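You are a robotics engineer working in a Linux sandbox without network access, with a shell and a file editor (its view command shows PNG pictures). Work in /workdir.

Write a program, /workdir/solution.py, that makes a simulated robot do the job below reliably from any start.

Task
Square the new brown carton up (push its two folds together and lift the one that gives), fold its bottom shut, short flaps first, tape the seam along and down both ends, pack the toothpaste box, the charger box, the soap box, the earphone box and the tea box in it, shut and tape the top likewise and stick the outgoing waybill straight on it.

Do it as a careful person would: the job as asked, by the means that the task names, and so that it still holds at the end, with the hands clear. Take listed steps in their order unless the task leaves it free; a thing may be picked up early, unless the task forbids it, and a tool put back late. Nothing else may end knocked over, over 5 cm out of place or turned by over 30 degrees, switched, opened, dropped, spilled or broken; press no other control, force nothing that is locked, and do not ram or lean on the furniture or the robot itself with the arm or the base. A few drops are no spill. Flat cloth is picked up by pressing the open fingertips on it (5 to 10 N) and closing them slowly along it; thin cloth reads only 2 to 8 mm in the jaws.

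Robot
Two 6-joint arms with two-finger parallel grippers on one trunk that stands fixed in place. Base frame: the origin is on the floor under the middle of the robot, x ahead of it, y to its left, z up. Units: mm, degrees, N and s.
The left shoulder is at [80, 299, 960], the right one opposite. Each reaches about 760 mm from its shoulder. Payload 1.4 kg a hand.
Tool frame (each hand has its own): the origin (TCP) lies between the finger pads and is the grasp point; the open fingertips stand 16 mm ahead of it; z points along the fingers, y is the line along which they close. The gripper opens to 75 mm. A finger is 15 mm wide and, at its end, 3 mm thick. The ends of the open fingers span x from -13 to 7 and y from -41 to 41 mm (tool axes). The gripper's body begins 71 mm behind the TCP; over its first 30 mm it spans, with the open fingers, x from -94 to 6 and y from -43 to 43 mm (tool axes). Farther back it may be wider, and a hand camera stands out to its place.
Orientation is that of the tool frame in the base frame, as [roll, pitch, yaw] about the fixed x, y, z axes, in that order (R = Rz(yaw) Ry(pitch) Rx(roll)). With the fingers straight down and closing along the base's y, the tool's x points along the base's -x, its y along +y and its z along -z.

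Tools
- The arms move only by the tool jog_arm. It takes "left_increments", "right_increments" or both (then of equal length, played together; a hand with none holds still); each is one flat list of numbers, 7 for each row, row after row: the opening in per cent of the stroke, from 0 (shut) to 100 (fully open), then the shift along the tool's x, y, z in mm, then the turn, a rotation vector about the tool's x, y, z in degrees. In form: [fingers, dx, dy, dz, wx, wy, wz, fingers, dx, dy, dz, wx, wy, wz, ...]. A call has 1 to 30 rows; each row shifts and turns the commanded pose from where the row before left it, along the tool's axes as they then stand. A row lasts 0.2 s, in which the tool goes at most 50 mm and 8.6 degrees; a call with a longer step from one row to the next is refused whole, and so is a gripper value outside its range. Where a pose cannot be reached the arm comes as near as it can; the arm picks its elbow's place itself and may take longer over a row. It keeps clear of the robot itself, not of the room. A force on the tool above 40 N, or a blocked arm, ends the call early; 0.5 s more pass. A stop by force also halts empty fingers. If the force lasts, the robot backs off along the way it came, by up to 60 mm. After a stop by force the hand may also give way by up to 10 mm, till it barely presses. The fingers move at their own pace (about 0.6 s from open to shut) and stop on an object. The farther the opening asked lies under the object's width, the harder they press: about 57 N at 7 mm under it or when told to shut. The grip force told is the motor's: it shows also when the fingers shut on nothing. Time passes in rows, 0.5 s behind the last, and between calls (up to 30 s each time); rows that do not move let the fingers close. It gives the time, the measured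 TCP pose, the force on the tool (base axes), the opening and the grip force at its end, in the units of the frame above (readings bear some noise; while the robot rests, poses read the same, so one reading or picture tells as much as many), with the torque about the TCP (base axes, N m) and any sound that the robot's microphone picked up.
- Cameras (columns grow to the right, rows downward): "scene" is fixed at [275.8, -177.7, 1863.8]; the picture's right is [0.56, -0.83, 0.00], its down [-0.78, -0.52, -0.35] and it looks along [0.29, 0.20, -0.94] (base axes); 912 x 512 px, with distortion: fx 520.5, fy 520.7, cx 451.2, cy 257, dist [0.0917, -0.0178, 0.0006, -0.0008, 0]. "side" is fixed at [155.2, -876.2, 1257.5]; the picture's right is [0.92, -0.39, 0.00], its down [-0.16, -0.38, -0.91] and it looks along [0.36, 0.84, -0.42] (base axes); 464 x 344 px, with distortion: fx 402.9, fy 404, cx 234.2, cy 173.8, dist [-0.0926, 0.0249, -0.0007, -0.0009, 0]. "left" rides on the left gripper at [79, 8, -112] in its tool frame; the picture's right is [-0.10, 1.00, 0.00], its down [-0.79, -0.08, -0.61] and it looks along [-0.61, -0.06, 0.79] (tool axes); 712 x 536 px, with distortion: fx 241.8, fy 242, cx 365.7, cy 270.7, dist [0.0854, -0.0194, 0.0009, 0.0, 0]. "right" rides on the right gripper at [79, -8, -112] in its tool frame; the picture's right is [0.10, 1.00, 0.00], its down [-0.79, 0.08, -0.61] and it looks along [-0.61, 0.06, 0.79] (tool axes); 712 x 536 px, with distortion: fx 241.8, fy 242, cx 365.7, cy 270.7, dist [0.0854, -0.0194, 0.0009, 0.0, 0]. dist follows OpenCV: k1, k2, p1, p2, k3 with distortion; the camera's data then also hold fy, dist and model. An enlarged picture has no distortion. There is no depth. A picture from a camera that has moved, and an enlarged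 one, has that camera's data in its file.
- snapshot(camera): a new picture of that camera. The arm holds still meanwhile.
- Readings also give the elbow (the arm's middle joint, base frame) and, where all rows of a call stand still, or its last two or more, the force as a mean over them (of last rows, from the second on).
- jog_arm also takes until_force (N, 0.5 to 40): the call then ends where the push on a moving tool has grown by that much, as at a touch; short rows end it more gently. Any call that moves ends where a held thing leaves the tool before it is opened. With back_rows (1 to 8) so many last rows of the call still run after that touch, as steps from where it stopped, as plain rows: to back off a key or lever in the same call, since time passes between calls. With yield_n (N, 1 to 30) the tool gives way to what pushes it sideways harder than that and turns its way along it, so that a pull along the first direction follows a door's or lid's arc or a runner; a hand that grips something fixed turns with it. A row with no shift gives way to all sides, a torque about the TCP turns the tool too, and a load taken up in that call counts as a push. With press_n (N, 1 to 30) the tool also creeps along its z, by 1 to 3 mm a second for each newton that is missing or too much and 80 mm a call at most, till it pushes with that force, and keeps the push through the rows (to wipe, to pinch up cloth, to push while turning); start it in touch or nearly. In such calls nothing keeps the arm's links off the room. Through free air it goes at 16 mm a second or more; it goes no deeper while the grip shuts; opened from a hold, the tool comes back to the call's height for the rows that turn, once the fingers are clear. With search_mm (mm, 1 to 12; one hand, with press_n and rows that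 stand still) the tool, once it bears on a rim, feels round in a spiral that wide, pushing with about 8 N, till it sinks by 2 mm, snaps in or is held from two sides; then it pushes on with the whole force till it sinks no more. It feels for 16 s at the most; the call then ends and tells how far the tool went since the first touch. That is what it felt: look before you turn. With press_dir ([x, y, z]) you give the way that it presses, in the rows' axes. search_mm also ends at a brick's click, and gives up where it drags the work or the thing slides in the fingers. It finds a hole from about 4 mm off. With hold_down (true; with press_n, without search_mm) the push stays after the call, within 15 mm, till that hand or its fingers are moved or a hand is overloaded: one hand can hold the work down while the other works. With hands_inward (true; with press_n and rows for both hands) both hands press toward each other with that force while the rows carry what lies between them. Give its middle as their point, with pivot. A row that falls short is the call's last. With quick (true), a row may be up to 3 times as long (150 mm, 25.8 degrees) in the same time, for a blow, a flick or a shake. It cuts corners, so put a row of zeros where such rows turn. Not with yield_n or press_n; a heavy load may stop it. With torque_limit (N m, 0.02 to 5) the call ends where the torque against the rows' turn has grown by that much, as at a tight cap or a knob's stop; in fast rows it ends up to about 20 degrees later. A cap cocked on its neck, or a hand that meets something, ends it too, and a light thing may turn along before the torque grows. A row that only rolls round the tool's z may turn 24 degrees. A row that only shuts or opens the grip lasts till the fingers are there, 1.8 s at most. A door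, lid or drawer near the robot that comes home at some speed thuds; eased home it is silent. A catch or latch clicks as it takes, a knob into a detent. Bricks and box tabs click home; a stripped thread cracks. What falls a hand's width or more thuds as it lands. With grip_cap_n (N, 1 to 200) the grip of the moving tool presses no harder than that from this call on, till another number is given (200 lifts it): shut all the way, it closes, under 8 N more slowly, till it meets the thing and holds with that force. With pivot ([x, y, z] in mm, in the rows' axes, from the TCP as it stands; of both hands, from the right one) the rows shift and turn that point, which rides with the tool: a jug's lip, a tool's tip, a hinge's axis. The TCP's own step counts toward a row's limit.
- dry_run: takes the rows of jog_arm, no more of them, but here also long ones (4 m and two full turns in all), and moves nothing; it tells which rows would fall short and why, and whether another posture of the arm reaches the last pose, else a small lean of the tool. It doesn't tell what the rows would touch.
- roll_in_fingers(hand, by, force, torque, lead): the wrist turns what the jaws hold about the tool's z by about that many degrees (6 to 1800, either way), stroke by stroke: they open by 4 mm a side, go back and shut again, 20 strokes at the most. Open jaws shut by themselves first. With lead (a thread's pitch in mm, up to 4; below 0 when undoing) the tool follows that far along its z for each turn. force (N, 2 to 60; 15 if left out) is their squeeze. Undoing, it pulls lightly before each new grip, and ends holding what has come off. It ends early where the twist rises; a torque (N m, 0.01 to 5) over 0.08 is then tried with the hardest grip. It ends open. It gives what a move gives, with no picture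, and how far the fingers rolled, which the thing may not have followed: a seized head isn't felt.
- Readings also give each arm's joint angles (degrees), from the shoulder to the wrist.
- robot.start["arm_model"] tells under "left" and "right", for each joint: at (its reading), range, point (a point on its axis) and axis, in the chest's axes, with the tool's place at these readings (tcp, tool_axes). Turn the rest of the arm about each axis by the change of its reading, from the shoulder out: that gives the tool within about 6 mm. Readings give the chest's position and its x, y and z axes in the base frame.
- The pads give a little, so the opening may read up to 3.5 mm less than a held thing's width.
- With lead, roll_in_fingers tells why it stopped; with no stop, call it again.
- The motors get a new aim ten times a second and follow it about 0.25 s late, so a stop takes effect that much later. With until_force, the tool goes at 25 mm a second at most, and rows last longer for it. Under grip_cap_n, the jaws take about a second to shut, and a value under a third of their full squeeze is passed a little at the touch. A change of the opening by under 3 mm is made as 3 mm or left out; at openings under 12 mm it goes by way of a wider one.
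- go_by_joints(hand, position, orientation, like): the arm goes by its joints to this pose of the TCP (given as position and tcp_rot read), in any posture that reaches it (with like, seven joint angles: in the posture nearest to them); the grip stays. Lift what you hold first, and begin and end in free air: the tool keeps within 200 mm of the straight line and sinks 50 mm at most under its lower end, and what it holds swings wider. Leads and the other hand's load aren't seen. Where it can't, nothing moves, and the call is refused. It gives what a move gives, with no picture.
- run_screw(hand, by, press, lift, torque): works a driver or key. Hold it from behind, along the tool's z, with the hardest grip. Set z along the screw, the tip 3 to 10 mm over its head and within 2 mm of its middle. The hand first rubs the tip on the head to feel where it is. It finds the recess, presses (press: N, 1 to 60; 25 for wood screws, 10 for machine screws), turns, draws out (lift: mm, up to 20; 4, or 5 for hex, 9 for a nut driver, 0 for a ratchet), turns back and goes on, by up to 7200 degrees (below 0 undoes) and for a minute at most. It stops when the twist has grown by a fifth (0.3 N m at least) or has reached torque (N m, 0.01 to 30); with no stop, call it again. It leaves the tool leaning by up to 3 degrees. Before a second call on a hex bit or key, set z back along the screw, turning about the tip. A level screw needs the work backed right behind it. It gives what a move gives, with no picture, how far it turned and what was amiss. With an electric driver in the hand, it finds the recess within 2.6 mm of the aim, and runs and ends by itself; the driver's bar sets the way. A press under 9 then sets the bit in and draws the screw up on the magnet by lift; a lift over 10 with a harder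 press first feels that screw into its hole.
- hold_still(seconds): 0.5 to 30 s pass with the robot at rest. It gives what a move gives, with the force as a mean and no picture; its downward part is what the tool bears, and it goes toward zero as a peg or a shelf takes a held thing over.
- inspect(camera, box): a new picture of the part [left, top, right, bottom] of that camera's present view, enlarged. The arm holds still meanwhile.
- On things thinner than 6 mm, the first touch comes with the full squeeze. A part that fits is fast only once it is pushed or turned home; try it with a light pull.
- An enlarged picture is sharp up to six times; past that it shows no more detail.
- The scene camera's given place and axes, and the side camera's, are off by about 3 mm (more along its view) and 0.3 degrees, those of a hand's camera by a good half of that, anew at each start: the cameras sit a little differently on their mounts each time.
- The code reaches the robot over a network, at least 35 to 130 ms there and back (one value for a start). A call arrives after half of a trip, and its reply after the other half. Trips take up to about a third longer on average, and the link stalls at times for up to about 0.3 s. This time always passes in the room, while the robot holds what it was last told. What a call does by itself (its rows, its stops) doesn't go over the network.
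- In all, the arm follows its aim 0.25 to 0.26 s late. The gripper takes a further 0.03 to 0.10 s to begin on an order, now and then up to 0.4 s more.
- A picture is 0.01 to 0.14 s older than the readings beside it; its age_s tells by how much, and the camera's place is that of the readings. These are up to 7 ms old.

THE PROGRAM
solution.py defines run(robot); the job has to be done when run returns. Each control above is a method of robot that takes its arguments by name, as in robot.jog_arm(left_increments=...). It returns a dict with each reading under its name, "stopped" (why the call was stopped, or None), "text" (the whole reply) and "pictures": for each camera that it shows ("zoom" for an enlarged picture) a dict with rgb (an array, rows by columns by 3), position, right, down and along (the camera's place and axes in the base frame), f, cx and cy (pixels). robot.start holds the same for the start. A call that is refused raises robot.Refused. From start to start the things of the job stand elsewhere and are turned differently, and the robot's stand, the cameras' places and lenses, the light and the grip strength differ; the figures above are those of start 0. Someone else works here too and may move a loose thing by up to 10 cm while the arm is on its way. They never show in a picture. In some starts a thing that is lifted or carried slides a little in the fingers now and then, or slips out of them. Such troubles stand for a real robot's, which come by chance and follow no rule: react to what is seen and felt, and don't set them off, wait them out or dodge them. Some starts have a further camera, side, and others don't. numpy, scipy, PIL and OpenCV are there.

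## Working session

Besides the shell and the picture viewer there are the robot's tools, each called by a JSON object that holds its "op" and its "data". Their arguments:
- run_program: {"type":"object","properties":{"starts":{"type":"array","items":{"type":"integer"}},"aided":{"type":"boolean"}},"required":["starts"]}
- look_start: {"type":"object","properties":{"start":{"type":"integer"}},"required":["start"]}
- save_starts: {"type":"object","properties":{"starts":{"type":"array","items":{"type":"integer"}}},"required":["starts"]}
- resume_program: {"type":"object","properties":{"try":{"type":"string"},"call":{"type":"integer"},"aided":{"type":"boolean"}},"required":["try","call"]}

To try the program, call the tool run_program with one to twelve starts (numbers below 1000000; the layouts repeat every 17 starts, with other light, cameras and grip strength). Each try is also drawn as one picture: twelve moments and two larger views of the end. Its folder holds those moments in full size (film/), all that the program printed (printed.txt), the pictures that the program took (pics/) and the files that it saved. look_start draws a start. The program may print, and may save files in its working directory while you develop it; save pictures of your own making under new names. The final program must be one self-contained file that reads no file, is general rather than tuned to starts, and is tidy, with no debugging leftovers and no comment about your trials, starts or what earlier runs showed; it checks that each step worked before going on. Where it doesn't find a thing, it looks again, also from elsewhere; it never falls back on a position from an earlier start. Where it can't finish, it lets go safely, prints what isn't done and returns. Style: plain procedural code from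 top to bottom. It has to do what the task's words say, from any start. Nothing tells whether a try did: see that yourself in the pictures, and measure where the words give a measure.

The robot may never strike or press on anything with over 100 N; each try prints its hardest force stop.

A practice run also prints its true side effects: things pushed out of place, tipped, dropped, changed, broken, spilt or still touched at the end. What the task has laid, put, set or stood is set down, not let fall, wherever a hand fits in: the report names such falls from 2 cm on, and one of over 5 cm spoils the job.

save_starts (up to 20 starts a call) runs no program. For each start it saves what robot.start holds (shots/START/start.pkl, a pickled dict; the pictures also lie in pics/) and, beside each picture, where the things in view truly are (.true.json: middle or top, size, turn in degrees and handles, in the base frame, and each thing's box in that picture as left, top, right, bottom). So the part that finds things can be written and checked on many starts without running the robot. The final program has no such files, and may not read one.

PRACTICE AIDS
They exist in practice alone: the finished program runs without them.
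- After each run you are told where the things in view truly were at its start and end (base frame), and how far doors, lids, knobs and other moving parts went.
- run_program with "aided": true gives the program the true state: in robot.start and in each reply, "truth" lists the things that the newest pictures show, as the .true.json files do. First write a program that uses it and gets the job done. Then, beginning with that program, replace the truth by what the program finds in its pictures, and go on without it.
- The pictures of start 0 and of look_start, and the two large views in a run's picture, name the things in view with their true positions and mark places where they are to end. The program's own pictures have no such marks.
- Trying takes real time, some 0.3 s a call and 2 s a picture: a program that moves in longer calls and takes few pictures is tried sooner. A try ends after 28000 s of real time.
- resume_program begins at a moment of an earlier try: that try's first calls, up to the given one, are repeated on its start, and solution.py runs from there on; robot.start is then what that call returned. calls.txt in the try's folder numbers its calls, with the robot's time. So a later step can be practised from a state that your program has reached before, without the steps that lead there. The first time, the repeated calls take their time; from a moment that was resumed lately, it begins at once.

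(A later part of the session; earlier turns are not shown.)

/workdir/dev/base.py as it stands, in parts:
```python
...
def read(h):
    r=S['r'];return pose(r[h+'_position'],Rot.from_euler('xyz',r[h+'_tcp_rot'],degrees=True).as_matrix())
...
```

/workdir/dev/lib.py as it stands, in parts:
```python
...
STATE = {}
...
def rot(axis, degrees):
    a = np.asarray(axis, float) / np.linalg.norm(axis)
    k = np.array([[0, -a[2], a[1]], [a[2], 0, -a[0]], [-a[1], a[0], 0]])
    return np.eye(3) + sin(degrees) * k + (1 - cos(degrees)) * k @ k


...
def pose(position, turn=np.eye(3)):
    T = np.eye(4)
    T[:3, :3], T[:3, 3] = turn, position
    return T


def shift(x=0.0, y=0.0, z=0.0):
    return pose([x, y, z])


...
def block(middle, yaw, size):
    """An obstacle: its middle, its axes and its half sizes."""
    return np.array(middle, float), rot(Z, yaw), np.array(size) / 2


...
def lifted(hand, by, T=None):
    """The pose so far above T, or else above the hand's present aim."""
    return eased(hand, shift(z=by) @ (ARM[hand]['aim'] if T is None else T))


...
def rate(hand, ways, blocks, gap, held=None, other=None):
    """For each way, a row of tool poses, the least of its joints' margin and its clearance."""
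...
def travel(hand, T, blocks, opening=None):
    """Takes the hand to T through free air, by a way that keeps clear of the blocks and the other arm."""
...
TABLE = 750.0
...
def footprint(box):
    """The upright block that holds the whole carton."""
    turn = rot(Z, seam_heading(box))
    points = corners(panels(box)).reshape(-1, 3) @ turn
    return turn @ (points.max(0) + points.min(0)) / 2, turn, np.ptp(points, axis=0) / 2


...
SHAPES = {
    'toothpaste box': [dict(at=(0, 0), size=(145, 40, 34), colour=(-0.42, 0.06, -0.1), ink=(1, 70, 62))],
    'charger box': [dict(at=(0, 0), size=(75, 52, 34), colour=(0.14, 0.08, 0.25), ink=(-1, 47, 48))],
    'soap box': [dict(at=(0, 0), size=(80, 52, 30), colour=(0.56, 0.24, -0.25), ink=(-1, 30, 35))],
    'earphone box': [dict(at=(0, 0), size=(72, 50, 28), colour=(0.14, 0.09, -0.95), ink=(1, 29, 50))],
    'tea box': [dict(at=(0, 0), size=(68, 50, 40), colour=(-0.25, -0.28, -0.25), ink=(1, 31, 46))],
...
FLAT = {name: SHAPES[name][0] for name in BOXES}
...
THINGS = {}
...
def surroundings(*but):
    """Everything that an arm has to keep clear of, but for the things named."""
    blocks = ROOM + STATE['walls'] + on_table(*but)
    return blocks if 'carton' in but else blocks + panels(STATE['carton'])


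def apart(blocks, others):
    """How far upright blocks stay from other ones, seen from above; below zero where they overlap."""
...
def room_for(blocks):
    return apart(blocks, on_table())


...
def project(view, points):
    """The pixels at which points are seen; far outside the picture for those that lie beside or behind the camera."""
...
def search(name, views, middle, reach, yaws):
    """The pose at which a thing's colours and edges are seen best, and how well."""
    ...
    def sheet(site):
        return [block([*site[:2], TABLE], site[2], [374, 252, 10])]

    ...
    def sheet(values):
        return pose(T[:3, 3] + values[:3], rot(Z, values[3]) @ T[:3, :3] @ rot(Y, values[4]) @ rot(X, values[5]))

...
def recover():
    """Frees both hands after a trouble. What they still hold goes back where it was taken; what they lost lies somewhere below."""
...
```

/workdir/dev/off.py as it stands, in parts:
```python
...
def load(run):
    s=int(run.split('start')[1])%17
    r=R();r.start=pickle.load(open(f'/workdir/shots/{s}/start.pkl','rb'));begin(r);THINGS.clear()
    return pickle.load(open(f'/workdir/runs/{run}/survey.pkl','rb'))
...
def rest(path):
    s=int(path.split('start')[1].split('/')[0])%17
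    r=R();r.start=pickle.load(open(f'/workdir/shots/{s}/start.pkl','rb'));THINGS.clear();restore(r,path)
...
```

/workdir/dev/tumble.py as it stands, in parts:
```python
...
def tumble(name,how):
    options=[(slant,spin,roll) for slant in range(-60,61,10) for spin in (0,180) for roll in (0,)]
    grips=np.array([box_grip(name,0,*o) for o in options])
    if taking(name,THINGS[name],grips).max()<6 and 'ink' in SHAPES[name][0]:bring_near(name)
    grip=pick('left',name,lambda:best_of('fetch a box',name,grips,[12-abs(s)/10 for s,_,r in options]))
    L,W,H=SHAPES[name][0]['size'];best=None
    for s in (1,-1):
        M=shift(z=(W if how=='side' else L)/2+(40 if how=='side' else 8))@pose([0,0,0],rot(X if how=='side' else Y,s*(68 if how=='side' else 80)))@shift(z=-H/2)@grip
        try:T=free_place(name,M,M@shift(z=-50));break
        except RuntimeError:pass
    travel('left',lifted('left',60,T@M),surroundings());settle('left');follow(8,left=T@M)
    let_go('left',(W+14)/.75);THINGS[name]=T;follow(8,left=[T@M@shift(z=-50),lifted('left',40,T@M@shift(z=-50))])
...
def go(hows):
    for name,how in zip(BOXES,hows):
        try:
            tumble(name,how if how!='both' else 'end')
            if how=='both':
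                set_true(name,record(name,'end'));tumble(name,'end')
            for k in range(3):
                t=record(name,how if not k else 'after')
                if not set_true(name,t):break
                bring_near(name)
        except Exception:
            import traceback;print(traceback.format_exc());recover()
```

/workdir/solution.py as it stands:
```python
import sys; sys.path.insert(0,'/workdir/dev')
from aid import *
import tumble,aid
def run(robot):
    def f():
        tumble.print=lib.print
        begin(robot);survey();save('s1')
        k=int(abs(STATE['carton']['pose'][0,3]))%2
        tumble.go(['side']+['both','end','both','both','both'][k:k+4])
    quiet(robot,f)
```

{"op": "run_program", "data": {"starts": [1009,1015,1031], "aided": true}}

```text
start 1009: the program ran to its end; ended at 531 s after 387 calls; force stops 0; side effects: send toothpaste was dropped, not set down; toothpaste box was let fall 10 cm into its place; picture: runs/161_start1009/film.png
truly, at the start (base frame, mm): new brown carton middle [407.0, 63.0, 752.0], turned -73.0 degrees; toothpaste box middle [563.0, 281.0, 767.0], turned -107.0 degrees; new brown carton inside top [364.0, 50.0, 828.0], turned -73.0 degrees; charger box middle [656.0, 434.0, 767.0], turned 131.0 degrees; soap box middle [689.0, 286.0, 765.0], turned 119.0 degrees; earphone box middle [405.0, 430.0, 764.0], turned 159.0 degrees; tea box middle [399.0, 265.0, 770.0], turned -89.0 degrees; outgoing waybill middle [353.0, -494.0, 825.0], turned -83.0 degrees; new brown carton back bottom flap middle [365.0, -106.0, 761.0], turned to 0.0 degrees (shut 90.0, open 0.0); new brown carton front bottom flap middle [322.0, 37.0, 752.0], turned to 0.0 degrees (shut 90.0, open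 0.0); new brown carton right bottom flap middle [379.0, -139.0, 754.0], turned to -0.0 degrees (shut 90.0, open 0.0); new brown carton left bottom flap middle [315.0, 72.0, 758.0], turned to 0.0 degrees (shut 90.0, open 0.0); new brown carton back wall middle [450.0, -80.0, 761.0], turned to 178.0 degrees (shut 90.0, open 0.0); new brown carton left wall middle [397.0, 97.0, 758.0], turned to 2.0 degrees (shut 90.0, open 0.0); new brown carton left top flap middle [478.0, 121.0, 758.0], turned to 0.0 degrees (shut 90.0, open 0.0); new brown carton right wall middle [460.0, -114.0, 754.0], turned to 2.0 degrees (shut 90.0, open 0.0)
truly, at the end (base frame, mm): new brown carton middle [407.0, 63.0, 752.0], turned -73.0 degrees; toothpaste box middle [485.0, 310.0, 767.0], turned 149.0 degrees; new brown carton inside top [364.0, 50.0, 828.0], turned -73.0 degrees; charger box middle [350.0, 348.0, 767.0], turned -150.0 degrees; soap box middle [690.0, 286.0, 765.0], turned 119.0 degrees; earphone box middle [563.0, 385.0, 786.0], turned 177.0 degrees; tea box middle [403.0, 264.0, 770.0], turned -89.0 degrees; outgoing waybill middle [353.0, -494.0, 825.0], turned -83.0 degrees; door lever middle [139.0, 522.0, 1021.0], turned to -0.0 degrees (shut 0.0, open 40.0); label feeder middle [389.0, -490.0, 787.0], turned -83.0 degrees; new brown carton right bottom flap middle [379.0, -139.0, 754.0], turned to -0.0 degrees (shut 90.0, open 0.0); new brown carton back bottom flap middle [365.0, -106.0, 761.0], turned to 0.0 degrees (shut 90.0, open 0.0); new brown carton left bottom flap middle [315.0, 72.0, 758.0], turned to 0.0 degrees (shut 90.0, open 0.0); new brown carton left wall middle [397.0, 97.0, 758.0], turned to 2.0 degrees (shut 90.0, open 0.0); blue tape gun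 middle [480.0, -325.0, 779.0], turned -3.0 degrees; new brown carton front bottom flap middle [322.0, 37.0, 752.0], turned to 0.0 degrees (shut 90.0, open 0.0)
truly, parts that move: new brown carton back bottom flap turns from 90 (shut) to 0 (open) degrees: 0 at the start, 0 to 0 on the way, 0 at the end; new brown carton front bottom flap turns from 90 (shut) to 0 (open) degrees: 0 at the start, 0 to 0 on the way, 0 at the end; new brown carton right bottom flap turns from 90 (shut) to 0 (open) degrees: -0 at the start, -0 to -0 on the way, -0 at the end; new brown carton left bottom flap turns from 90 (shut) to 0 (open) degrees: 0 at the start, 0 to 0 on the way, 0 at the end; new brown carton back wall turns from 90 (shut) to 0 (open) degrees: 178 at the start, 178 to 178 on the way, 178 at the end; new brown carton left wall turns from 90 (shut) to 0 (open) degrees: 2 at the start, 2 to 2 on the way, 2 at the end; new brown carton left top flap turns from 90 (shut) to 0 (open) degrees: 0 at the start, 0 to 0 on the way, 0 at the end; new brown carton right wall turns from 90 (shut) to 0 (open) degrees: 2 at the start, 2 to 2 on the way, 2 at the end
 | cuts 0 retries 2 | ir/dev/tumble.py", line 37, in go
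    tumble(name,how if how!='both' else 'end')
    ~~~~~~^^^^^^^^^^^^^^^^^^^^^^^^^^^^^^^^^^^^
  File "/workdir/dev/tumble.py", line 23, in tumble
    travel('left',lifted('left',60,T@M),surroundings());settle('left');follow(8,left=T@M)
                                   ^
UnboundLocalError: cannot access local variable 'T' where it is not associated with a value

start 1015: the program ran to its end; ended at 390 s after 287 calls; force stops 0; side effects: toothpaste box was let fall 2 cm into its place; charger box was let fall 4 cm into its place; picture: runs/161_start1015/film.png
truly, at the start (base frame, mm): new brown carton middle [400.0, 10.0, 752.0], turned -90.0 degrees; toothpaste box middle [410.0, 199.0, 767.0], turned -15.0 degrees; new brown carton inside top [355.0, 10.0, 828.0], turned -90.0 degrees; charger box middle [437.0, 389.0, 767.0], turned -44.0 degrees; soap box middle [403.0, 290.0, 765.0], turned 5.0 degrees; earphone box middle [576.0, 178.0, 764.0], turned 97.0 degrees; tea box middle [312.0, 344.0, 770.0], turned -112.0 degrees; outgoing waybill middle [390.0, -505.0, 825.0], turned -90.0 degrees; label feeder middle [426.0, -505.0, 787.0], turned -90.0 degrees; blue tape gun middle [434.0, -356.0, 779.0], turned 10.0 degrees; new brown carton left bottom flap middle [315.0, 45.0, 758.0], turned to 0.0 degrees (shut 90.0, open 0.0); new brown carton left wall middle [400.0, 45.0, 758.0], turned to 2.0 degrees (shut 90.0, open 0.0); new brown carton front bottom flap middle [311.0, 10.0, 752.0], turned to 0.0 degrees (shut 90.0, open 0.0); new brown carton right bottom flap middle [315.0, -175.0, 754.0], turned to -0.0 degrees (shut 90.0, open 0.0); door lever middle [89.0, 472.0, 1021.0], turned to -0.0 degrees (shut 0.0, open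 40.0); new brown carton left top flap middle [485.0, 45.0, 758.0], turned to 0.0 degrees (shut 90.0, open 0.0)
truly, at the end (base frame, mm): new brown carton middle [400.0, 10.0, 752.0], turned -90.0 degrees; toothpaste box middle [585.0, 383.0, 767.0], turned -46.0 degrees; new brown carton inside top [355.0, 10.0, 828.0], turned -90.0 degrees; charger box middle [518.0, 309.0, 787.0], turned 161.0 degrees; soap box middle [405.0, 291.0, 765.0], turned 5.0 degrees; earphone box middle [580.0, 177.0, 764.0], turned 99.0 degrees; tea box middle [311.0, 344.0, 770.0], turned -113.0 degrees; outgoing waybill middle [390.0, -505.0, 825.0], turned -90.0 degrees; door lever middle [89.0, 472.0, 1021.0], turned to -0.0 degrees (shut 0.0, open 40.0); new brown carton right bottom flap middle [315.0, -175.0, 754.0], turned to -0.0 degrees (shut 90.0, open 0.0); new brown carton back bottom flap middle [311.0, -140.0, 761.0], turned to 0.0 degrees (shut 90.0, open 0.0); new brown carton right wall middle [400.0, -175.0, 754.0], turned to 2.0 degrees (shut 90.0, open 0.0); blue tape gun middle [434.0, -356.0, 779.0], turned 10.0 degrees; new brown carton back wall middle [400.0, -140.0, 761.0], turned to 178.0 degrees (shut 90.0, open 0.0); label feeder middle [426.0, -505.0, 787.0], turned -90.0 degrees; new brown carton left bottom flap middle [315.0, 45.0, 758.0], turned to 0.0 degrees (shut 90.0, open 0.0)
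truly, parts that move: new brown carton left bottom flap turns from 90 (shut) to 0 (open) degrees: 0 at the start, 0 to 0 on the way, 0 at the end; new brown carton left wall turns from 90 (shut) to 0 (open) degrees: 2 at the start, 2 to 2 on the way, 2 at the end; new brown carton front bottom flap turns from 90 (shut) to 0 (open) degrees: 0 at the start, 0 to 0 on the way, 0 at the end; new brown carton right bottom flap turns from 90 (shut) to 0 (open) degrees: -0 at the start, -0 to -0 on the way, -0 at the end; door lever turns from 0 (shut) to 40 (open) degrees: -0 at the start, -0 to -0 on the way, -0 at the end; new brown carton left top flap turns from 90 (shut) to 0 (open) degrees: 0 at the start, 0 to 0 on the way, 0 at the end; new brown carton right wall turns from 90 (shut) to 0 (open) degrees: 2 at the start, 2 to 2 on the way, 2 at the end; new brown carton back bottom flap turns from 90 (shut) to 0 (open) degrees: 0 at the start, 0 to 0 on the way, 0 at the end
 | cuts 1 retries 0 | ir/dev/tumble.py", line 37, in go
    tumble(name,how if how!='both' else 'end')
    ~~~~~~^^^^^^^^^^^^^^^^^^^^^^^^^^^^^^^^^^^^
  File "/workdir/dev/tumble.py", line 23, in tumble
    travel('left',lifted('left',60,T@M),surroundings());settle('left');follow(8,left=T@M)
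                                   ^
UnboundLocalError: cannot access local variable 'T' where it is not associated with a value

start 1031: the program ran to its end; ended at 311 s after 242 calls; force stops 0; side effects: none; picture: runs/161_start1031/film.png
truly, at the start (base frame, mm): new brown carton middle [408.0, 67.0, 752.0], turned -105.0 degrees; toothpaste box middle [276.0, 359.0, 767.0], turned 95.0 degrees; new brown carton inside top [365.0, 79.0, 828.0], turned -105.0 degrees; charger box middle [364.0, 342.0, 767.0], turned -57.0 degrees; soap box middle [567.0, 417.0, 765.0], turned -71.0 degrees; earphone box middle [491.0, 238.0, 764.0], turned 88.0 degrees; tea box middle [453.0, 465.0, 770.0], turned 150.0 degrees; outgoing waybill middle [359.0, -446.0, 825.0], turned -64.0 degrees; new brown carton back bottom flap middle [283.0, -54.0, 761.0], turned to 0.0 degrees (shut 90.0, open 0.0); new brown carton front bottom flap middle [323.0, 90.0, 752.0], turned to 0.0 degrees (shut 90.0, open 0.0); new brown carton left bottom flap middle [336.0, 123.0, 758.0], turned to 0.0 degrees (shut 90.0, open 0.0); new brown carton back wall middle [369.0, -78.0, 761.0], turned to 178.0 degrees (shut 90.0, open 0.0); new brown carton right wall middle [360.0, -112.0, 754.0], turned to 2.0 degrees (shut 90.0, open 0.0); new brown carton left wall middle [418.0, 101.0, 758.0], turned to 2.0 degrees (shut 90.0, open 0.0); new brown carton back top flap middle [455.0, -101.0, 761.0], turned to 0.0 degrees (shut 90.0, open 0.0); new brown carton front top flap middle [494.0, 44.0, 752.0], turned to 0.0 degrees (shut 90.0, open 0.0)
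truly, at the end (base frame, mm): new brown carton middle [408.0, 67.0, 752.0], turned -105.0 degrees; toothpaste box middle [579.0, 323.0, 767.0], turned 149.0 degrees; new brown carton inside top [365.0, 79.0, 828.0], turned -105.0 degrees; charger box middle [368.0, 343.0, 767.0], turned -57.0 degrees; soap box middle [568.0, 415.0, 765.0], turned -73.0 degrees; earphone box middle [491.0, 239.0, 764.0], turned 88.0 degrees; tea box middle [455.0, 468.0, 770.0], turned 151.0 degrees; outgoing waybill middle [359.0, -446.0, 825.0], turned -64.0 degrees; door lever middle [89.0, 572.0, 1021.0], turned to -0.0 degrees (shut 0.0, open 40.0); label feeder middle [391.0, -430.0, 787.0], turned -64.0 degrees; new brown carton left bottom flap middle [336.0, 123.0, 758.0], turned to 0.0 degrees (shut 90.0, open 0.0); new brown carton right bottom flap middle [278.0, -89.0, 754.0], turned to -0.0 degrees (shut 90.0, open 0.0); new brown carton front bottom flap middle [323.0, 90.0, 752.0], turned to 0.0 degrees (shut 90.0, open 0.0); new brown carton right wall middle [360.0, -112.0, 754.0], turned to 2.0 degrees (shut 90.0, open 0.0); new brown carton back bottom flap middle [283.0, -54.0, 761.0], turned to 0.0 degrees (shut 90.0, open 0.0); new brown carton back wall middle [369.0, -78.0, 761.0], turned to 178.0 degrees (shut 90.0, open 0.0)
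truly, parts that move: new brown carton back bottom flap turns from 90 (shut) to 0 (open) degrees: 0 at the start, 0 to 0 on the way, 0 at the end; new brown carton front bottom flap turns from 90 (shut) to 0 (open) degrees: 0 at the start, 0 to 0 on the way, 0 at the end; new brown carton left bottom flap turns from 90 (shut) to 0 (open) degrees: 0 at the start, 0 to 0 on the way, 0 at the end; new brown carton back wall turns from 90 (shut) to 0 (open) degrees: 178 at the start, 178 to 178 on the way, 178 at the end; new brown carton right wall turns from 90 (shut) to 0 (open) degrees: 2 at the start, 2 to 2 on the way, 2 at the end; new brown carton left wall turns from 90 (shut) to 0 (open) degrees: 2 at the start, 2 to 2 on the way, 2 at the end; new brown carton back top flap turns from 90 (shut) to 0 (open) degrees: 0 at the start, 0 to 0 on the way, 0 at the end; new brown carton front top flap turns from 90 (shut) to 0 (open) degrees: 0 at the start, 0 to 0 on the way, 0 at the end
 | cuts 0 retries 0 | ir/dev/tumble.py", line 37, in go
    tumble(name,how if how!='both' else 'end')
    ~~~~~~^^^^^^^^^^^^^^^^^^^^^^^^^^^^^^^^^^^^
  File "/workdir/dev/tumble.py", line 23, in tumble
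    travel('left',lifted('left',60,T@M),surroundings());settle('left');follow(8,left=T@M)
                                   ^
UnboundLocalError: cannot access local variable 'T' where it is not associated with a value
```

```bash
cd /workdir && for s in 1009 1015 1031; do sed -n '/saved s1/,$p' runs/161_start$s/log.txt | grep -v "^  near\|^  alike\|^  File\|^    \|Traceback\|^fetch\|^  gap" | cut -c1-120 | head -50; done
```

```text
saved s1 at 110.6
again pick
put a box down 30 923
side toothpaste box [485.0, 311.0, 767.0] 149.0 0 [145.0, 40.0, 34.0]
drag a box 63 25
press on a box 14 68
drag a box 68 23
press on a box 29 37
put a box down 17 169
put a box down -3 57
put a box down -3 1069
UnboundLocalError: cannot access local variable 'T' where it is not associated with a value

again pick
put a box down -2 24
RuntimeError: no room to put a box down

put a box down -54 1136
put a box down 30 1164
end earphone box [567.0, 385.0, 786.0] 88.0 90 [72.0, 50.0, 28.0]
put a box down -3 1040
put a box down -3 57
UnboundLocalError: cannot access local variable 'T' where it is not associated with a value

put a box down -3 344
put a box down -3 707
UnboundLocalError: cannot access local variable 'T' where it is not associated with a value

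saved s1 at 105.1
put a box down 27 1090
side toothpaste box [585.0, 383.0, 767.0] -46.0 0 [145.0, 40.0, 34.0]
put a box down -43 32
put a box down 24 890
end charger box [511.0, 316.0, 787.0] -119.0 90 [75.0, 52.0, 34.0]
cut short: 2 stopped in row 6 (left hand): the held thing left the tool; the commanded pose is now the measured one
RuntimeError: stopped in row 6 (left hand): the held thing left the tool; the commanded pose is now the measured one

put a box down -3 225
put a box down -3 1020
UnboundLocalError: cannot access local variable 'T' where it is not associated with a value

put a box down -3 225
put a box down -3 830
UnboundLocalError: cannot access local variable 'T' where it is not associated with a value

put a box down -3 509
put a box down -3 194
UnboundLocalError: cannot access local variable 'T' where it is not associated with a value

saved s1 at 102.9
put a box down 15 1643
side toothpaste box [582.0, 327.0, 767.0] 146.0 0 [145.0, 40.0, 34.0]
put a box down -3 272
put a box down -3 1440
UnboundLocalError: cannot access local variable 'T' where it is not associated with a value

put a box down -3 568
put a box down -3 1596
UnboundLocalError: cannot access local variable 'T' where it is not associated with a value

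put a box down -3 321
put a box down -3 1561
UnboundLocalError: cannot access local variable 'T' where it is not associated with a value

put a box down -3 296
put a box down -3 507
UnboundLocalError: cannot access local variable 'T' where it is not associated with a value
```

```bash
cd /workdir && python - <<'E'
s=open('dev/tumble.py').read()
a=s.index("    for s in (1,-1):");b=s.index("    travel('left',lifted('left',60,T@M)")
s=s[:a]+"""    C=[(pose([x,y,TABLE],rot(Z,yaw)),shift(z=(W if how=='side' else L)/2+up)@pose([0,0,0],rot(X if how=='side' else Y,s*85))@shift(z=-H/2)@grip,up)
       for x in range(420,621,25) for y in range(240,int(STATE['left'])-70,25) for yaw in range(0,360,30) for s in(1,-1) for up in(8,25,45,65)]
    f=rate('left',[[T@M,T@M@shift(z=-50)] for T,M,_ in C],surroundings(),75)
    for k in np.flatnonzero(f>3):f[k]=100+min(f[k],8)+min(room_for([block(C[k][0][:3,3],0,[90,90,10])]),20)+min(0,apart([block(C[k][0][:3,3],0,[90,90,10])],[footprint(STATE['carton'])]))-C[k][2]/3
    T,M,up=C[np.argmax(f)];print('up',up,f.max().round())
"""+s[b:]
s=s.replace("            import traceback;print(traceback.format_exc());recover()","            import traceback;print(traceback.format_exc());recover();print('-')")
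open('dev/tumble.py','w').write(s)
E
sed -i "s/tumble.go(.*/tumble.go(['side']+['side','end','side','side','side'][k:k+4])/" solution.py
```

```text
(no output)
```

{"op": "run_program", "data": {"starts": [1015,1031,1046], "aided": true}}

```text
start 1015: the program ran to its end; ended at 504 s after 364 calls; force stops 0; side effects: send toothpaste was dropped, not set down; send soap was dropped, not set down; send earphones was dropped, not set down; toothpaste box was let fall 6 cm into its place; soap box was let fall 7 cm into its place; earphone box was let fall 10 cm into its place; picture: runs/162_start1015/film.png
truly, at the start (base frame, mm): new brown carton middle [400.0, 10.0, 752.0], turned -90.0 degrees; toothpaste box middle [410.0, 199.0, 767.0], turned -15.0 degrees; new brown carton inside top [355.0, 10.0, 828.0], turned -90.0 degrees; charger box middle [437.0, 389.0, 767.0], turned -44.0 degrees; soap box middle [403.0, 290.0, 765.0], turned 5.0 degrees; earphone box middle [576.0, 178.0, 764.0], turned 97.0 degrees; tea box middle [312.0, 344.0, 770.0], turned -112.0 degrees; outgoing waybill middle [390.0, -505.0, 825.0], turned -90.0 degrees; label feeder middle [426.0, -505.0, 787.0], turned -90.0 degrees; blue tape gun middle [434.0, -356.0, 779.0], turned 10.0 degrees; new brown carton left bottom flap middle [315.0, 45.0, 758.0], turned to 0.0 degrees (shut 90.0, open 0.0); new brown carton left wall middle [400.0, 45.0, 758.0], turned to 2.0 degrees (shut 90.0, open 0.0); new brown carton front bottom flap middle [311.0, 10.0, 752.0], turned to 0.0 degrees (shut 90.0, open 0.0); new brown carton right bottom flap middle [315.0, -175.0, 754.0], turned to -0.0 degrees (shut 90.0, open 0.0); door lever middle [89.0,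 472.0, 1021.0], turned to -0.0 degrees (shut 0.0, open 40.0); new brown carton left top flap middle [485.0, 45.0, 758.0], turned to 0.0 degrees (shut 90.0, open 0.0)
truly, at the end (base frame, mm): new brown carton middle [400.0, 10.0, 752.0], turned -90.0 degrees; toothpaste box middle [641.0, 371.0, 767.0], turned 87.0 degrees; new brown carton inside top [355.0, 10.0, 828.0], turned -90.0 degrees; charger box middle [520.0, 371.0, 767.0], turned -120.0 degrees; soap box middle [415.0, 340.0, 765.0], turned -34.0 degrees; earphone box middle [552.0, 242.0, 764.0], turned -58.0 degrees; tea box middle [481.0, 261.0, 770.0], turned -62.0 degrees; outgoing waybill middle [390.0, -505.0, 825.0], turned -90.0 degrees; door lever middle [89.0, 472.0, 1021.0], turned to -0.0 degrees (shut 0.0, open 40.0); blue tape gun middle [434.0, -356.0, 779.0], turned 10.0 degrees; new brown carton right bottom flap middle [315.0, -175.0, 754.0], turned to -0.0 degrees (shut 90.0, open 0.0); new brown carton right wall middle [400.0, -175.0, 754.0], turned to 2.0 degrees (shut 90.0, open 0.0); new brown carton back bottom flap middle [311.0, -140.0, 761.0], turned to 0.0 degrees (shut 90.0, open 0.0); label feeder middle [426.0, -505.0, 787.0], turned -90.0 degrees; new brown carton back wall middle [400.0, -140.0, 761.0], turned to 178.0 degrees (shut 90.0, open 0.0); new brown carton right top flap middle [485.0, -175.0, 754.0], turned to -0.0 degrees (shut 90.0, open 0.0)
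truly, parts that move: new brown carton left bottom flap turns from 90 (shut) to 0 (open) degrees: 0 at the start, 0 to 0 on the way, 0 at the end; new brown carton left wall turns from 90 (shut) to 0 (open) degrees: 2 at the start, 2 to 2 on the way, 2 at the end; new brown carton front bottom flap turns from 90 (shut) to 0 (open) degrees: 0 at the start, 0 to 0 on the way, 0 at the end; new brown carton right bottom flap turns from 90 (shut) to 0 (open) degrees: -0 at the start, -0 to -0 on the way, -0 at the end; door lever turns from 0 (shut) to 40 (open) degrees: -0 at the start, -0 to -0 on the way, -0 at the end; new brown carton left top flap turns from 90 (shut) to 0 (open) degrees: 0 at the start, 0 to 0 on the way, 0 at the end; new brown carton right wall turns from 90 (shut) to 0 (open) degrees: 2 at the start, 2 to 2 on the way, 2 at the end; new brown carton back bottom flap turns from 90 (shut) to 0 (open) degrees: 0 at the start, 0 to 0 on the way, 0 at the end
 | cuts 0 retries 1 | side tea box [481.0, 261.0, 770.0] -62.0 0 [68.0, 50.0, 40.0]

start 1031: the program ran to its end; ended at 564 s after 441 calls; force stops 0; side effects: send toothpaste was dropped, not set down; send charger was dropped, not set down; send soap was dropped, not set down; toothpaste box was let fall 10 cm into its place; charger box was let fall 8 cm into its place; soap box was let fall 7 cm into its place; picture: runs/162_start1031/film.png
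truly, at the start (base frame, mm): new brown carton middle [408.0, 67.0, 752.0], turned -105.0 degrees; toothpaste box middle [276.0, 359.0, 767.0], turned 95.0 degrees; new brown carton inside top [365.0, 79.0, 828.0], turned -105.0 degrees; charger box middle [364.0, 342.0, 767.0], turned -57.0 degrees; soap box middle [567.0, 417.0, 765.0], turned -71.0 degrees; earphone box middle [491.0, 238.0, 764.0], turned 88.0 degrees; tea box middle [453.0, 465.0, 770.0], turned 150.0 degrees; outgoing waybill middle [359.0, -446.0, 825.0], turned -64.0 degrees; new brown carton back bottom flap middle [283.0, -54.0, 761.0], turned to 0.0 degrees (shut 90.0, open 0.0); new brown carton front bottom flap middle [323.0, 90.0, 752.0], turned to 0.0 degrees (shut 90.0, open 0.0); new brown carton left bottom flap middle [336.0, 123.0, 758.0], turned to 0.0 degrees (shut 90.0, open 0.0); new brown carton back wall middle [369.0, -78.0, 761.0], turned to 178.0 degrees (shut 90.0, open 0.0); new brown carton right wall middle [360.0, -112.0, 754.0], turned to 2.0 degrees (shut 90.0, open 0.0); new brown carton left wall middle [418.0, 101.0, 758.0], turned to 2.0 degrees (shut 90.0, open 0.0); new brown carton back top flap middle [455.0, -101.0, 761.0], turned to 0.0 degrees (shut 90.0, open 0.0); new brown carton front top flap middle [494.0, 44.0, 752.0], turned to 0.0 degrees (shut 90.0, open 0.0)
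truly, at the end (base frame, mm): toothpaste box middle [583.0, 287.0, 767.0], turned 89.0 degrees; new brown carton inside top [364.0, 78.0, 829.0], turned -105.0 degrees; charger box middle [433.0, 305.0, 767.0], turned -128.0 degrees; soap box middle [669.0, 396.0, 765.0], turned 13.0 degrees; earphone box middle [329.0, 392.0, 764.0], turned -154.0 degrees; tea box middle [428.0, 465.0, 770.0], turned -153.0 degrees; outgoing waybill middle [359.0, -446.0, 825.0], turned -64.0 degrees; door lever middle [89.0, 572.0, 1021.0], turned to -0.0 degrees (shut 0.0, open 40.0); label feeder middle [391.0, -430.0, 787.0], turned -64.0 degrees; new brown carton left bottom flap middle [334.0, 122.0, 758.0], turned to 0.0 degrees (shut 90.0, open 0.0); new brown carton right bottom flap middle [277.0, -90.0, 754.0], turned to -0.0 degrees (shut 90.0, open 0.0); new brown carton front bottom flap middle [321.0, 90.0, 752.0], turned to 0.0 degrees (shut 90.0, open 0.0); new brown carton right wall middle [359.0, -112.0, 754.0], turned to 2.0 degrees (shut 90.0, open 0.0); new brown carton back bottom flap middle [282.0, -55.0, 761.0], turned to 0.0 degrees (shut 90.0, open 0.0); new brown carton back wall middle [368.0, -78.0, 761.0], turned to 178.0 degrees (shut 90.0, open 0.0); blue tape gun middle [473.0, -258.0, 779.0], turned 1.0 degrees
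truly, parts that move: new brown carton back bottom flap turns from 90 (shut) to 0 (open) degrees: 0 at the start, 0 to 0 on the way, 0 at the end; new brown carton front bottom flap turns from 90 (shut) to 0 (open) degrees: 0 at the start, 0 to 0 on the way, 0 at the end; new brown carton left bottom flap turns from 90 (shut) to 0 (open) degrees: 0 at the start, 0 to 0 on the way, 0 at the end; new brown carton back wall turns from 90 (shut) to 0 (open) degrees: 178 at the start, 178 to 178 on the way, 178 at the end; new brown carton right wall turns from 90 (shut) to 0 (open) degrees: 2 at the start, 2 to 2 on the way, 2 at the end; new brown carton left wall turns from 90 (shut) to 0 (open) degrees: 2 at the start, 2 to 2 on the way, 2 at the end; new brown carton back top flap turns from 90 (shut) to 0 (open) degrees: 0 at the start, 0 to 0 on the way, 0 at the end; new brown carton front top flap turns from 90 (shut) to 0 (open) degrees: 0 at the start, -0.1 to 0 on the way, -0.1 at the end
 | cuts 0 retries 0 | after tea box [428.0, 465.0, 770.0] -153.0 0 [68.0, 50.0, 40.0]

start 1046: the program ran to its end; ended at 752 s after 560 calls; force stops 0; side effects: send toothpaste was dropped, not set down; send earphones was dropped, not set down; send tea was dropped, not set down; toothpaste box was let fall 10 cm into its place; soap box was let fall 3 cm into its place; earphone box was let fall 10 cm into its place; picture: runs/162_start1046/film.png
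truly, at the start (base frame, mm): new brown carton middle [302.0, 110.0, 752.0], turned -77.0 degrees; toothpaste box middle [207.0, 385.0, 767.0], turned 70.0 degrees; new brown carton inside top [259.0, 100.0, 828.0], turned -77.0 degrees; charger box middle [523.0, 171.0, 767.0], turned -101.0 degrees; soap box middle [308.0, 459.0, 765.0], turned -104.0 degrees; earphone box middle [311.0, 332.0, 764.0], turned 179.0 degrees; tea box middle [420.0, 348.0, 770.0], turned 105.0 degrees; outgoing waybill middle [217.0, -445.0, 825.0], turned -86.0 degrees; new brown carton back bottom flap middle [249.0, -56.0, 761.0], turned to 0.0 degrees (shut 90.0, open 0.0); new brown carton back wall middle [335.0, -36.0, 761.0], turned to 178.0 degrees (shut 90.0, open 0.0); new brown carton right bottom flap middle [260.0, -89.0, 754.0], turned to -0.0 degrees (shut 90.0, open 0.0); new brown carton front bottom flap middle [216.0, 90.0, 752.0], turned to 0.0 degrees (shut 90.0, open 0.0); new brown carton back top flap middle [422.0, -17.0, 761.0], turned to 0.0 degrees (shut 90.0, open 0.0); new brown carton left bottom flap middle [212.0, 126.0, 758.0], turned to 0.0 degrees (shut 90.0, open 0.0); new brown carton left wall middle [295.0, 144.0, 758.0], turned to 2.0 degrees (shut 90.0, open 0.0); new brown carton right top flap middle [426.0, -52.0, 754.0], turned to -0.0 degrees (shut 90.0, open 0.0)
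truly, at the end (base frame, mm): new brown carton middle [302.0, 110.0, 752.0], turned -77.0 degrees; toothpaste box middle [569.0, 377.0, 767.0], turned 60.0 degrees; new brown carton inside top [259.0, 100.0, 828.0], turned -77.0 degrees; charger box middle [551.0, 233.0, 767.0], turned -4.0 degrees; soap box middle [466.0, 255.0, 781.0], turned 145.0 degrees; earphone box middle [582.0, 304.0, 783.0], turned 140.0 degrees; tea box middle [524.0, 421.0, 770.0], turned 140.0 degrees; outgoing waybill middle [217.0, -445.0, 825.0], turned -86.0 degrees; label feeder middle [253.0, -442.0, 787.0], turned -86.0 degrees; blue tape gun middle [340.0, -265.0, 779.0], turned 1.0 degrees; new brown carton left bottom flap middle [212.0, 126.0, 758.0], turned to 0.0 degrees (shut 90.0, open 0.0); new brown carton left wall middle [295.0, 144.0, 758.0], turned to 2.0 degrees (shut 90.0, open 0.0); new brown carton right bottom flap middle [260.0, -89.0, 754.0], turned to -0.0 degrees (shut 90.0, open 0.0); door lever middle [-11.0, 572.0, 1021.0], turned to -0.0 degrees (shut 0.0, open 40.0); new brown carton front bottom flap middle [216.0, 90.0, 752.0], turned to 0.0 degrees (shut 90.0, open 0.0); new brown carton left top flap middle [377.0, 163.0, 758.0], turned to 0.0 degrees (shut 90.0, open 0.0)
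truly, parts that move: new brown carton back bottom flap turns from 90 (shut) to 0 (open) degrees: 0 at the start, 0 to 0 on the way, 0 at the end; new brown carton back wall turns from 90 (shut) to 0 (open) degrees: 178 at the start, 178 to 178 on the way, 178 at the end; new brown carton right bottom flap turns from 90 (shut) to 0 (open) degrees: -0 at the start, -0 to -0 on the way, -0 at the end; new brown carton front bottom flap turns from 90 (shut) to 0 (open) degrees: 0 at the start, 0 to 0 on the way, 0 at the end; new brown carton back top flap turns from 90 (shut) to 0 (open) degrees: 0 at the start, 0 to 0 on the way, 0 at the end; new brown carton left bottom flap turns from 90 (shut) to 0 (open) degrees: 0 at the start, 0 to 0 on the way, 0 at the end; new brown carton left wall turns from 90 (shut) to 0 (open) degrees: 2 at the start, 2 to 2 on the way, 2 at the end; new brown carton right top flap turns from 90 (shut) to 0 (open) degrees: -0 at the start, -0 to -0 on the way, -0 at the end
 | cuts 0 retries 2 | side tea box [524.0, 421.0, 770.0] 140.0 0 [68.0, 50.0, 40.0]
```

```bash
cd /workdir && for s in 1015 1031 1046; do sed -n '/saved s1/,$p' runs/162_start$s/log.txt | grep -v "^  near\|^  alike\|^  File\|^    \|Traceback\|^fetch\|^  gap\|^$" | cut -c1-120 | head -50; done
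```

```text
saved s1 at 103.8
again pick
up 45 113.0
side toothpaste box [641.0, 371.0, 767.0] 87.0 0 [145.0, 40.0, 34.0]
up 8 125.0
end charger box [515.0, 291.0, 787.0] 29.0 90 [75.0, 52.0, 34.0]
put a box down 30 917
after charger box [520.0, 371.0, 767.0] -120.0 180 [75.0, 52.0, 34.0]
up 45 104.0
side soap box [415.0, 340.0, 765.0] -34.0 0 [80.0, 52.0, 30.0]
up 45 113.0
side earphone box [552.0, 241.0, 764.0] -57.0 0 [72.0, 50.0, 28.0]
up 45 103.0
side tea box [481.0, 261.0, 770.0] -62.0 0 [68.0, 50.0, 40.0]
saved s1 at 102.2
up 45 113.0
side toothpaste box [610.0, 286.0, 770.0] 111.0 90 [145.0, 40.0, 34.0]
put a box down 7 1623
after toothpaste box [584.0, 288.0, 767.0] 89.0 0 [145.0, 40.0, 34.0]
up 65 106.0
end charger box [433.0, 305.0, 767.0] -128.0 180 [75.0, 52.0, 34.0]
up 45 112.0
side soap box [669.0, 396.0, 765.0] 13.0 0 [80.0, 52.0, 30.0]
up 65 106.0
side earphone box [580.0, 426.0, 775.0] 142.0 90 [72.0, 50.0, 28.0]
put a box down 30 355
after earphone box [329.0, 392.0, 764.0] -154.0 0 [72.0, 50.0, 28.0]
up 65 106.0
side tea box [557.0, 453.0, 775.0] 162.0 90 [68.0, 50.0, 40.0]
put a box down 30 919
after tea box [428.0, 465.0, 770.0] -153.0 0 [68.0, 50.0, 40.0]
saved s1 at 131.4
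drag a box 47 26
press on a box 9 1
put a box down 30 1929
up 45 113.0
side toothpaste box [554.0, 415.0, 770.0] -40.0 90 [145.0, 40.0, 34.0]
put a box down 24 2054
KeyError: 'toothpaste box'
-
up 65 106.0
KeyError: 'charger box'
-
up 45 113.0
KeyError: 'soap box'
-
up 65 79.0
side earphone box [585.0, 314.0, 787.0] 116.0 44 [72.0, 50.0, 28.0]
again pick
again pick
RuntimeError: the earphone box is not to be seen
-
up 45 112.0
side tea box [524.0, 421.0, 770.0] 140.0 0 [68.0, 50.0, 40.0]
```

```bash
cd /workdir && cat > t30.py <<'E'
import sys,glob,time;sys.path.insert(0,'dev')
from off import *
import lib
def stances(name):
    L,W,H=FLAT[name]['size'];return (L,W,H),(L,H,W),(W,H,L)
ims=[]
for f in sorted(glob.glob('runs/16[012]_*/tumble.pkl')):
    run=f.split('/')[1];rest(run+'/s1')
    for name,t,V,things in pickle.load(open(f,'rb')):
        THINGS.clear();THINGS.update(things);STATE['whole']['scene']=V[0]
        if t.get('tilt',0) not in(0,90,180):continue
        true=int(np.argmin([abs(s[2]-2*(t['centre'][2]-TABLE)) for s in stances(name)]))
        t0=time.time();out=[]
        for use in ([V[1],V[2]],[V[1],V[2],V[4]],[V[1]]):
            R=[]
            for s in stances(name):
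                SHAPES[name]=[dict(at=(0,0),size=s,colour=FLAT[name]['colour'])]
                R.append(search(name,use,np.array(t['centre'][:2])+[10,-8],(50,50),range(0,180,12)))
            k=int(np.argmax([r[0] for r in R]))
            out+=['|',np.array([r[0]*100 for r in R]).round().astype(int),'ok ' if k==true else 'BAD',(R[k][1][:2,3]-t['centre'][:2]).round().astype(int)]
        SHAPES[name]=[FLAT[name]]
        print(run[4:],name[:5],true,t.get('tilt'),*out)
        if true or t.get('tilt'):
            for v in (V[1],V[2],V[4]):
                u=project(v,t['centre'])[0].astype(int);r=170 if v is V[1] else 70;im=np.pad(v['rgb'],((r,r),(r,r),(0,0)));ims.append(im[u[1]:u[1]+2*r,u[0]:u[0]+2*r])
sheet(ims,9,170)
E
time python t30.py
```

```text
start1002 charg 0 0 | [66 49 51] ok  [ 5 -3] | [69 60 51] ok  [ 5 -4] | [62 64 61] BAD [3 1]
start1002 earph 1 90 | [46 65 56] ok  [ 5 -5] | [45 64 48] ok  [ 5 -5] | [55 68 62] ok  [ 5 -6]
start1002 earph 0 0 | [75 64 63] ok  [ 4 -5] | [73 60 59] ok  [ 5 -5] | [79 69 66] ok  [ 4 -6]
start1002 tea b 2 90 | [44 45 51] ok  [ 3 -5] | [42 43 53] ok  [ 4 -4] | [51 52 62] ok  [ 4 -6]
start1002 tea b 0 180 | [56 46 39] ok  [ 4 -4] | [54 45 39] ok  [ 4 -4] | [63 50 47] ok  [ 5 -5]
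start1015 charg 2 90 | [34 38 51] ok  [ 0 -3] | [32 35 48] ok  [ 0 -3] | [53 60 72] ok  [ 0 -3]
start1009 tooth 0 0 | [61 63 51] BAD [-7  0] | [58 57 48] ok  [-9  7] | [70 69 59] ok  [-5  0]
start1009 earph 2 90 | [46 45 53] ok  [-4  0] | [46 44 54] ok  [-9  7] | [52 58 77] ok  [-4  0]
start1015 tooth 0 0 | [62 50 50] ok  [ 0 -6] | [53 51 47] ok  [ 0 -4] | [63 63 74] BAD [-43 -67]
start1015 charg 2 90 | [33 42 54] ok  [ 0 -4] | [32 36 48] ok  [ 0 -4] | [67 58 74] ok  [ 1 -5]
start1031 tooth 0 0 | [59 57 52] ok  [-8  4] | [57 56 47] ok  [-8  6] | [67 68 68] BAD [ -7 -46]
start1015 tooth 0 0 | [54 47 53] ok  [-3 -3] | [48 46 51] BAD [-49 -50] | [59 59 66] BAD [-52 -53]
start1015 charg 2 90 | [42 36 54] ok  [ 0 -3] | [39 37 50] ok  [ 0 -3] | [53 55 72] ok  [ 0 -3]
start1015 charg 0 180 | [56 38 36] ok  [-1 -2] | [55 35 33] ok  [-2 -1] | [76 58 59] ok  [ 1 -4]
start1015 soap  0 0 | [65 43 41] ok  [ 1 -2] | [66 43 36] ok  [ 0 -1] | [78 69 63] ok  [ 2 -2]
start1015 earph 0 0 | [72 57 59] ok  [-1 -1] | [72 56 57] ok  [-1 -1] | [82 75 67] ok  [ 0 -5]
start1015 tea b 0 0 | [64 56 54] ok  [-1 -3] | [62 55 50] ok  [-1 -3] | [72 68 65] ok  [ 0 -4]
start1031 tooth 1 90 | [55 54 44] BAD [-10  13] | [53 54 43] ok  [-8 12] | [58 57 53] BAD [-7  7]
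start1031 tooth 0 0 | [49 51 57] BAD [  3 -51] | [53 50 51] ok  [-7 12] | [58 57 66] BAD [  3 -51]
start1031 charg 0 180 | [72 57 41] ok  [-11   8] | [70 54 40] ok  [-11   8] | [77 61 54] ok  [-7  5]
start1031 soap  0 0 | [60 42 41] ok  [-8  6] | [58 45 39] ok  [-9 12] | [69 51 59] ok  [-8  6]
start1031 earph 1 90 | [44 53 51] ok  [-14  15] | [45 52 47] ok  [-12  11] | [57 70 49] ok  [-6  5]
start1031 earph 0 0 | [68 57 50] ok  [-14   6] | [66 57 49] ok  [-15   8] | [78 66 66] ok  [-6  4]
start1031 tea b 1 90 | [52 64 45] ok  [-12  14] | [61 64 48] ok  [-12  13] | [60 66 57] ok  [-6  5]
start1031 tea b 0 0 | [61 62 53] BAD [-20   5] | [64 65 58] BAD [-20   5] | [67 66 61] ok  [-7  5]
start1046 tooth 1 90 | [58 60 40] ok  [-4 -9] | [58 61 39] ok  [-4 -9] | [34 39 46] BAD [-59 -72]
start1046 tea b 0 0 | [46 46 47] BAD [-16   6] | [46 48 47] BAD [-4 -4] | [55 58 60] BAD [-17 -29]
real	1m33.416s
user	1m31.584s
sys	0m1.835s
```

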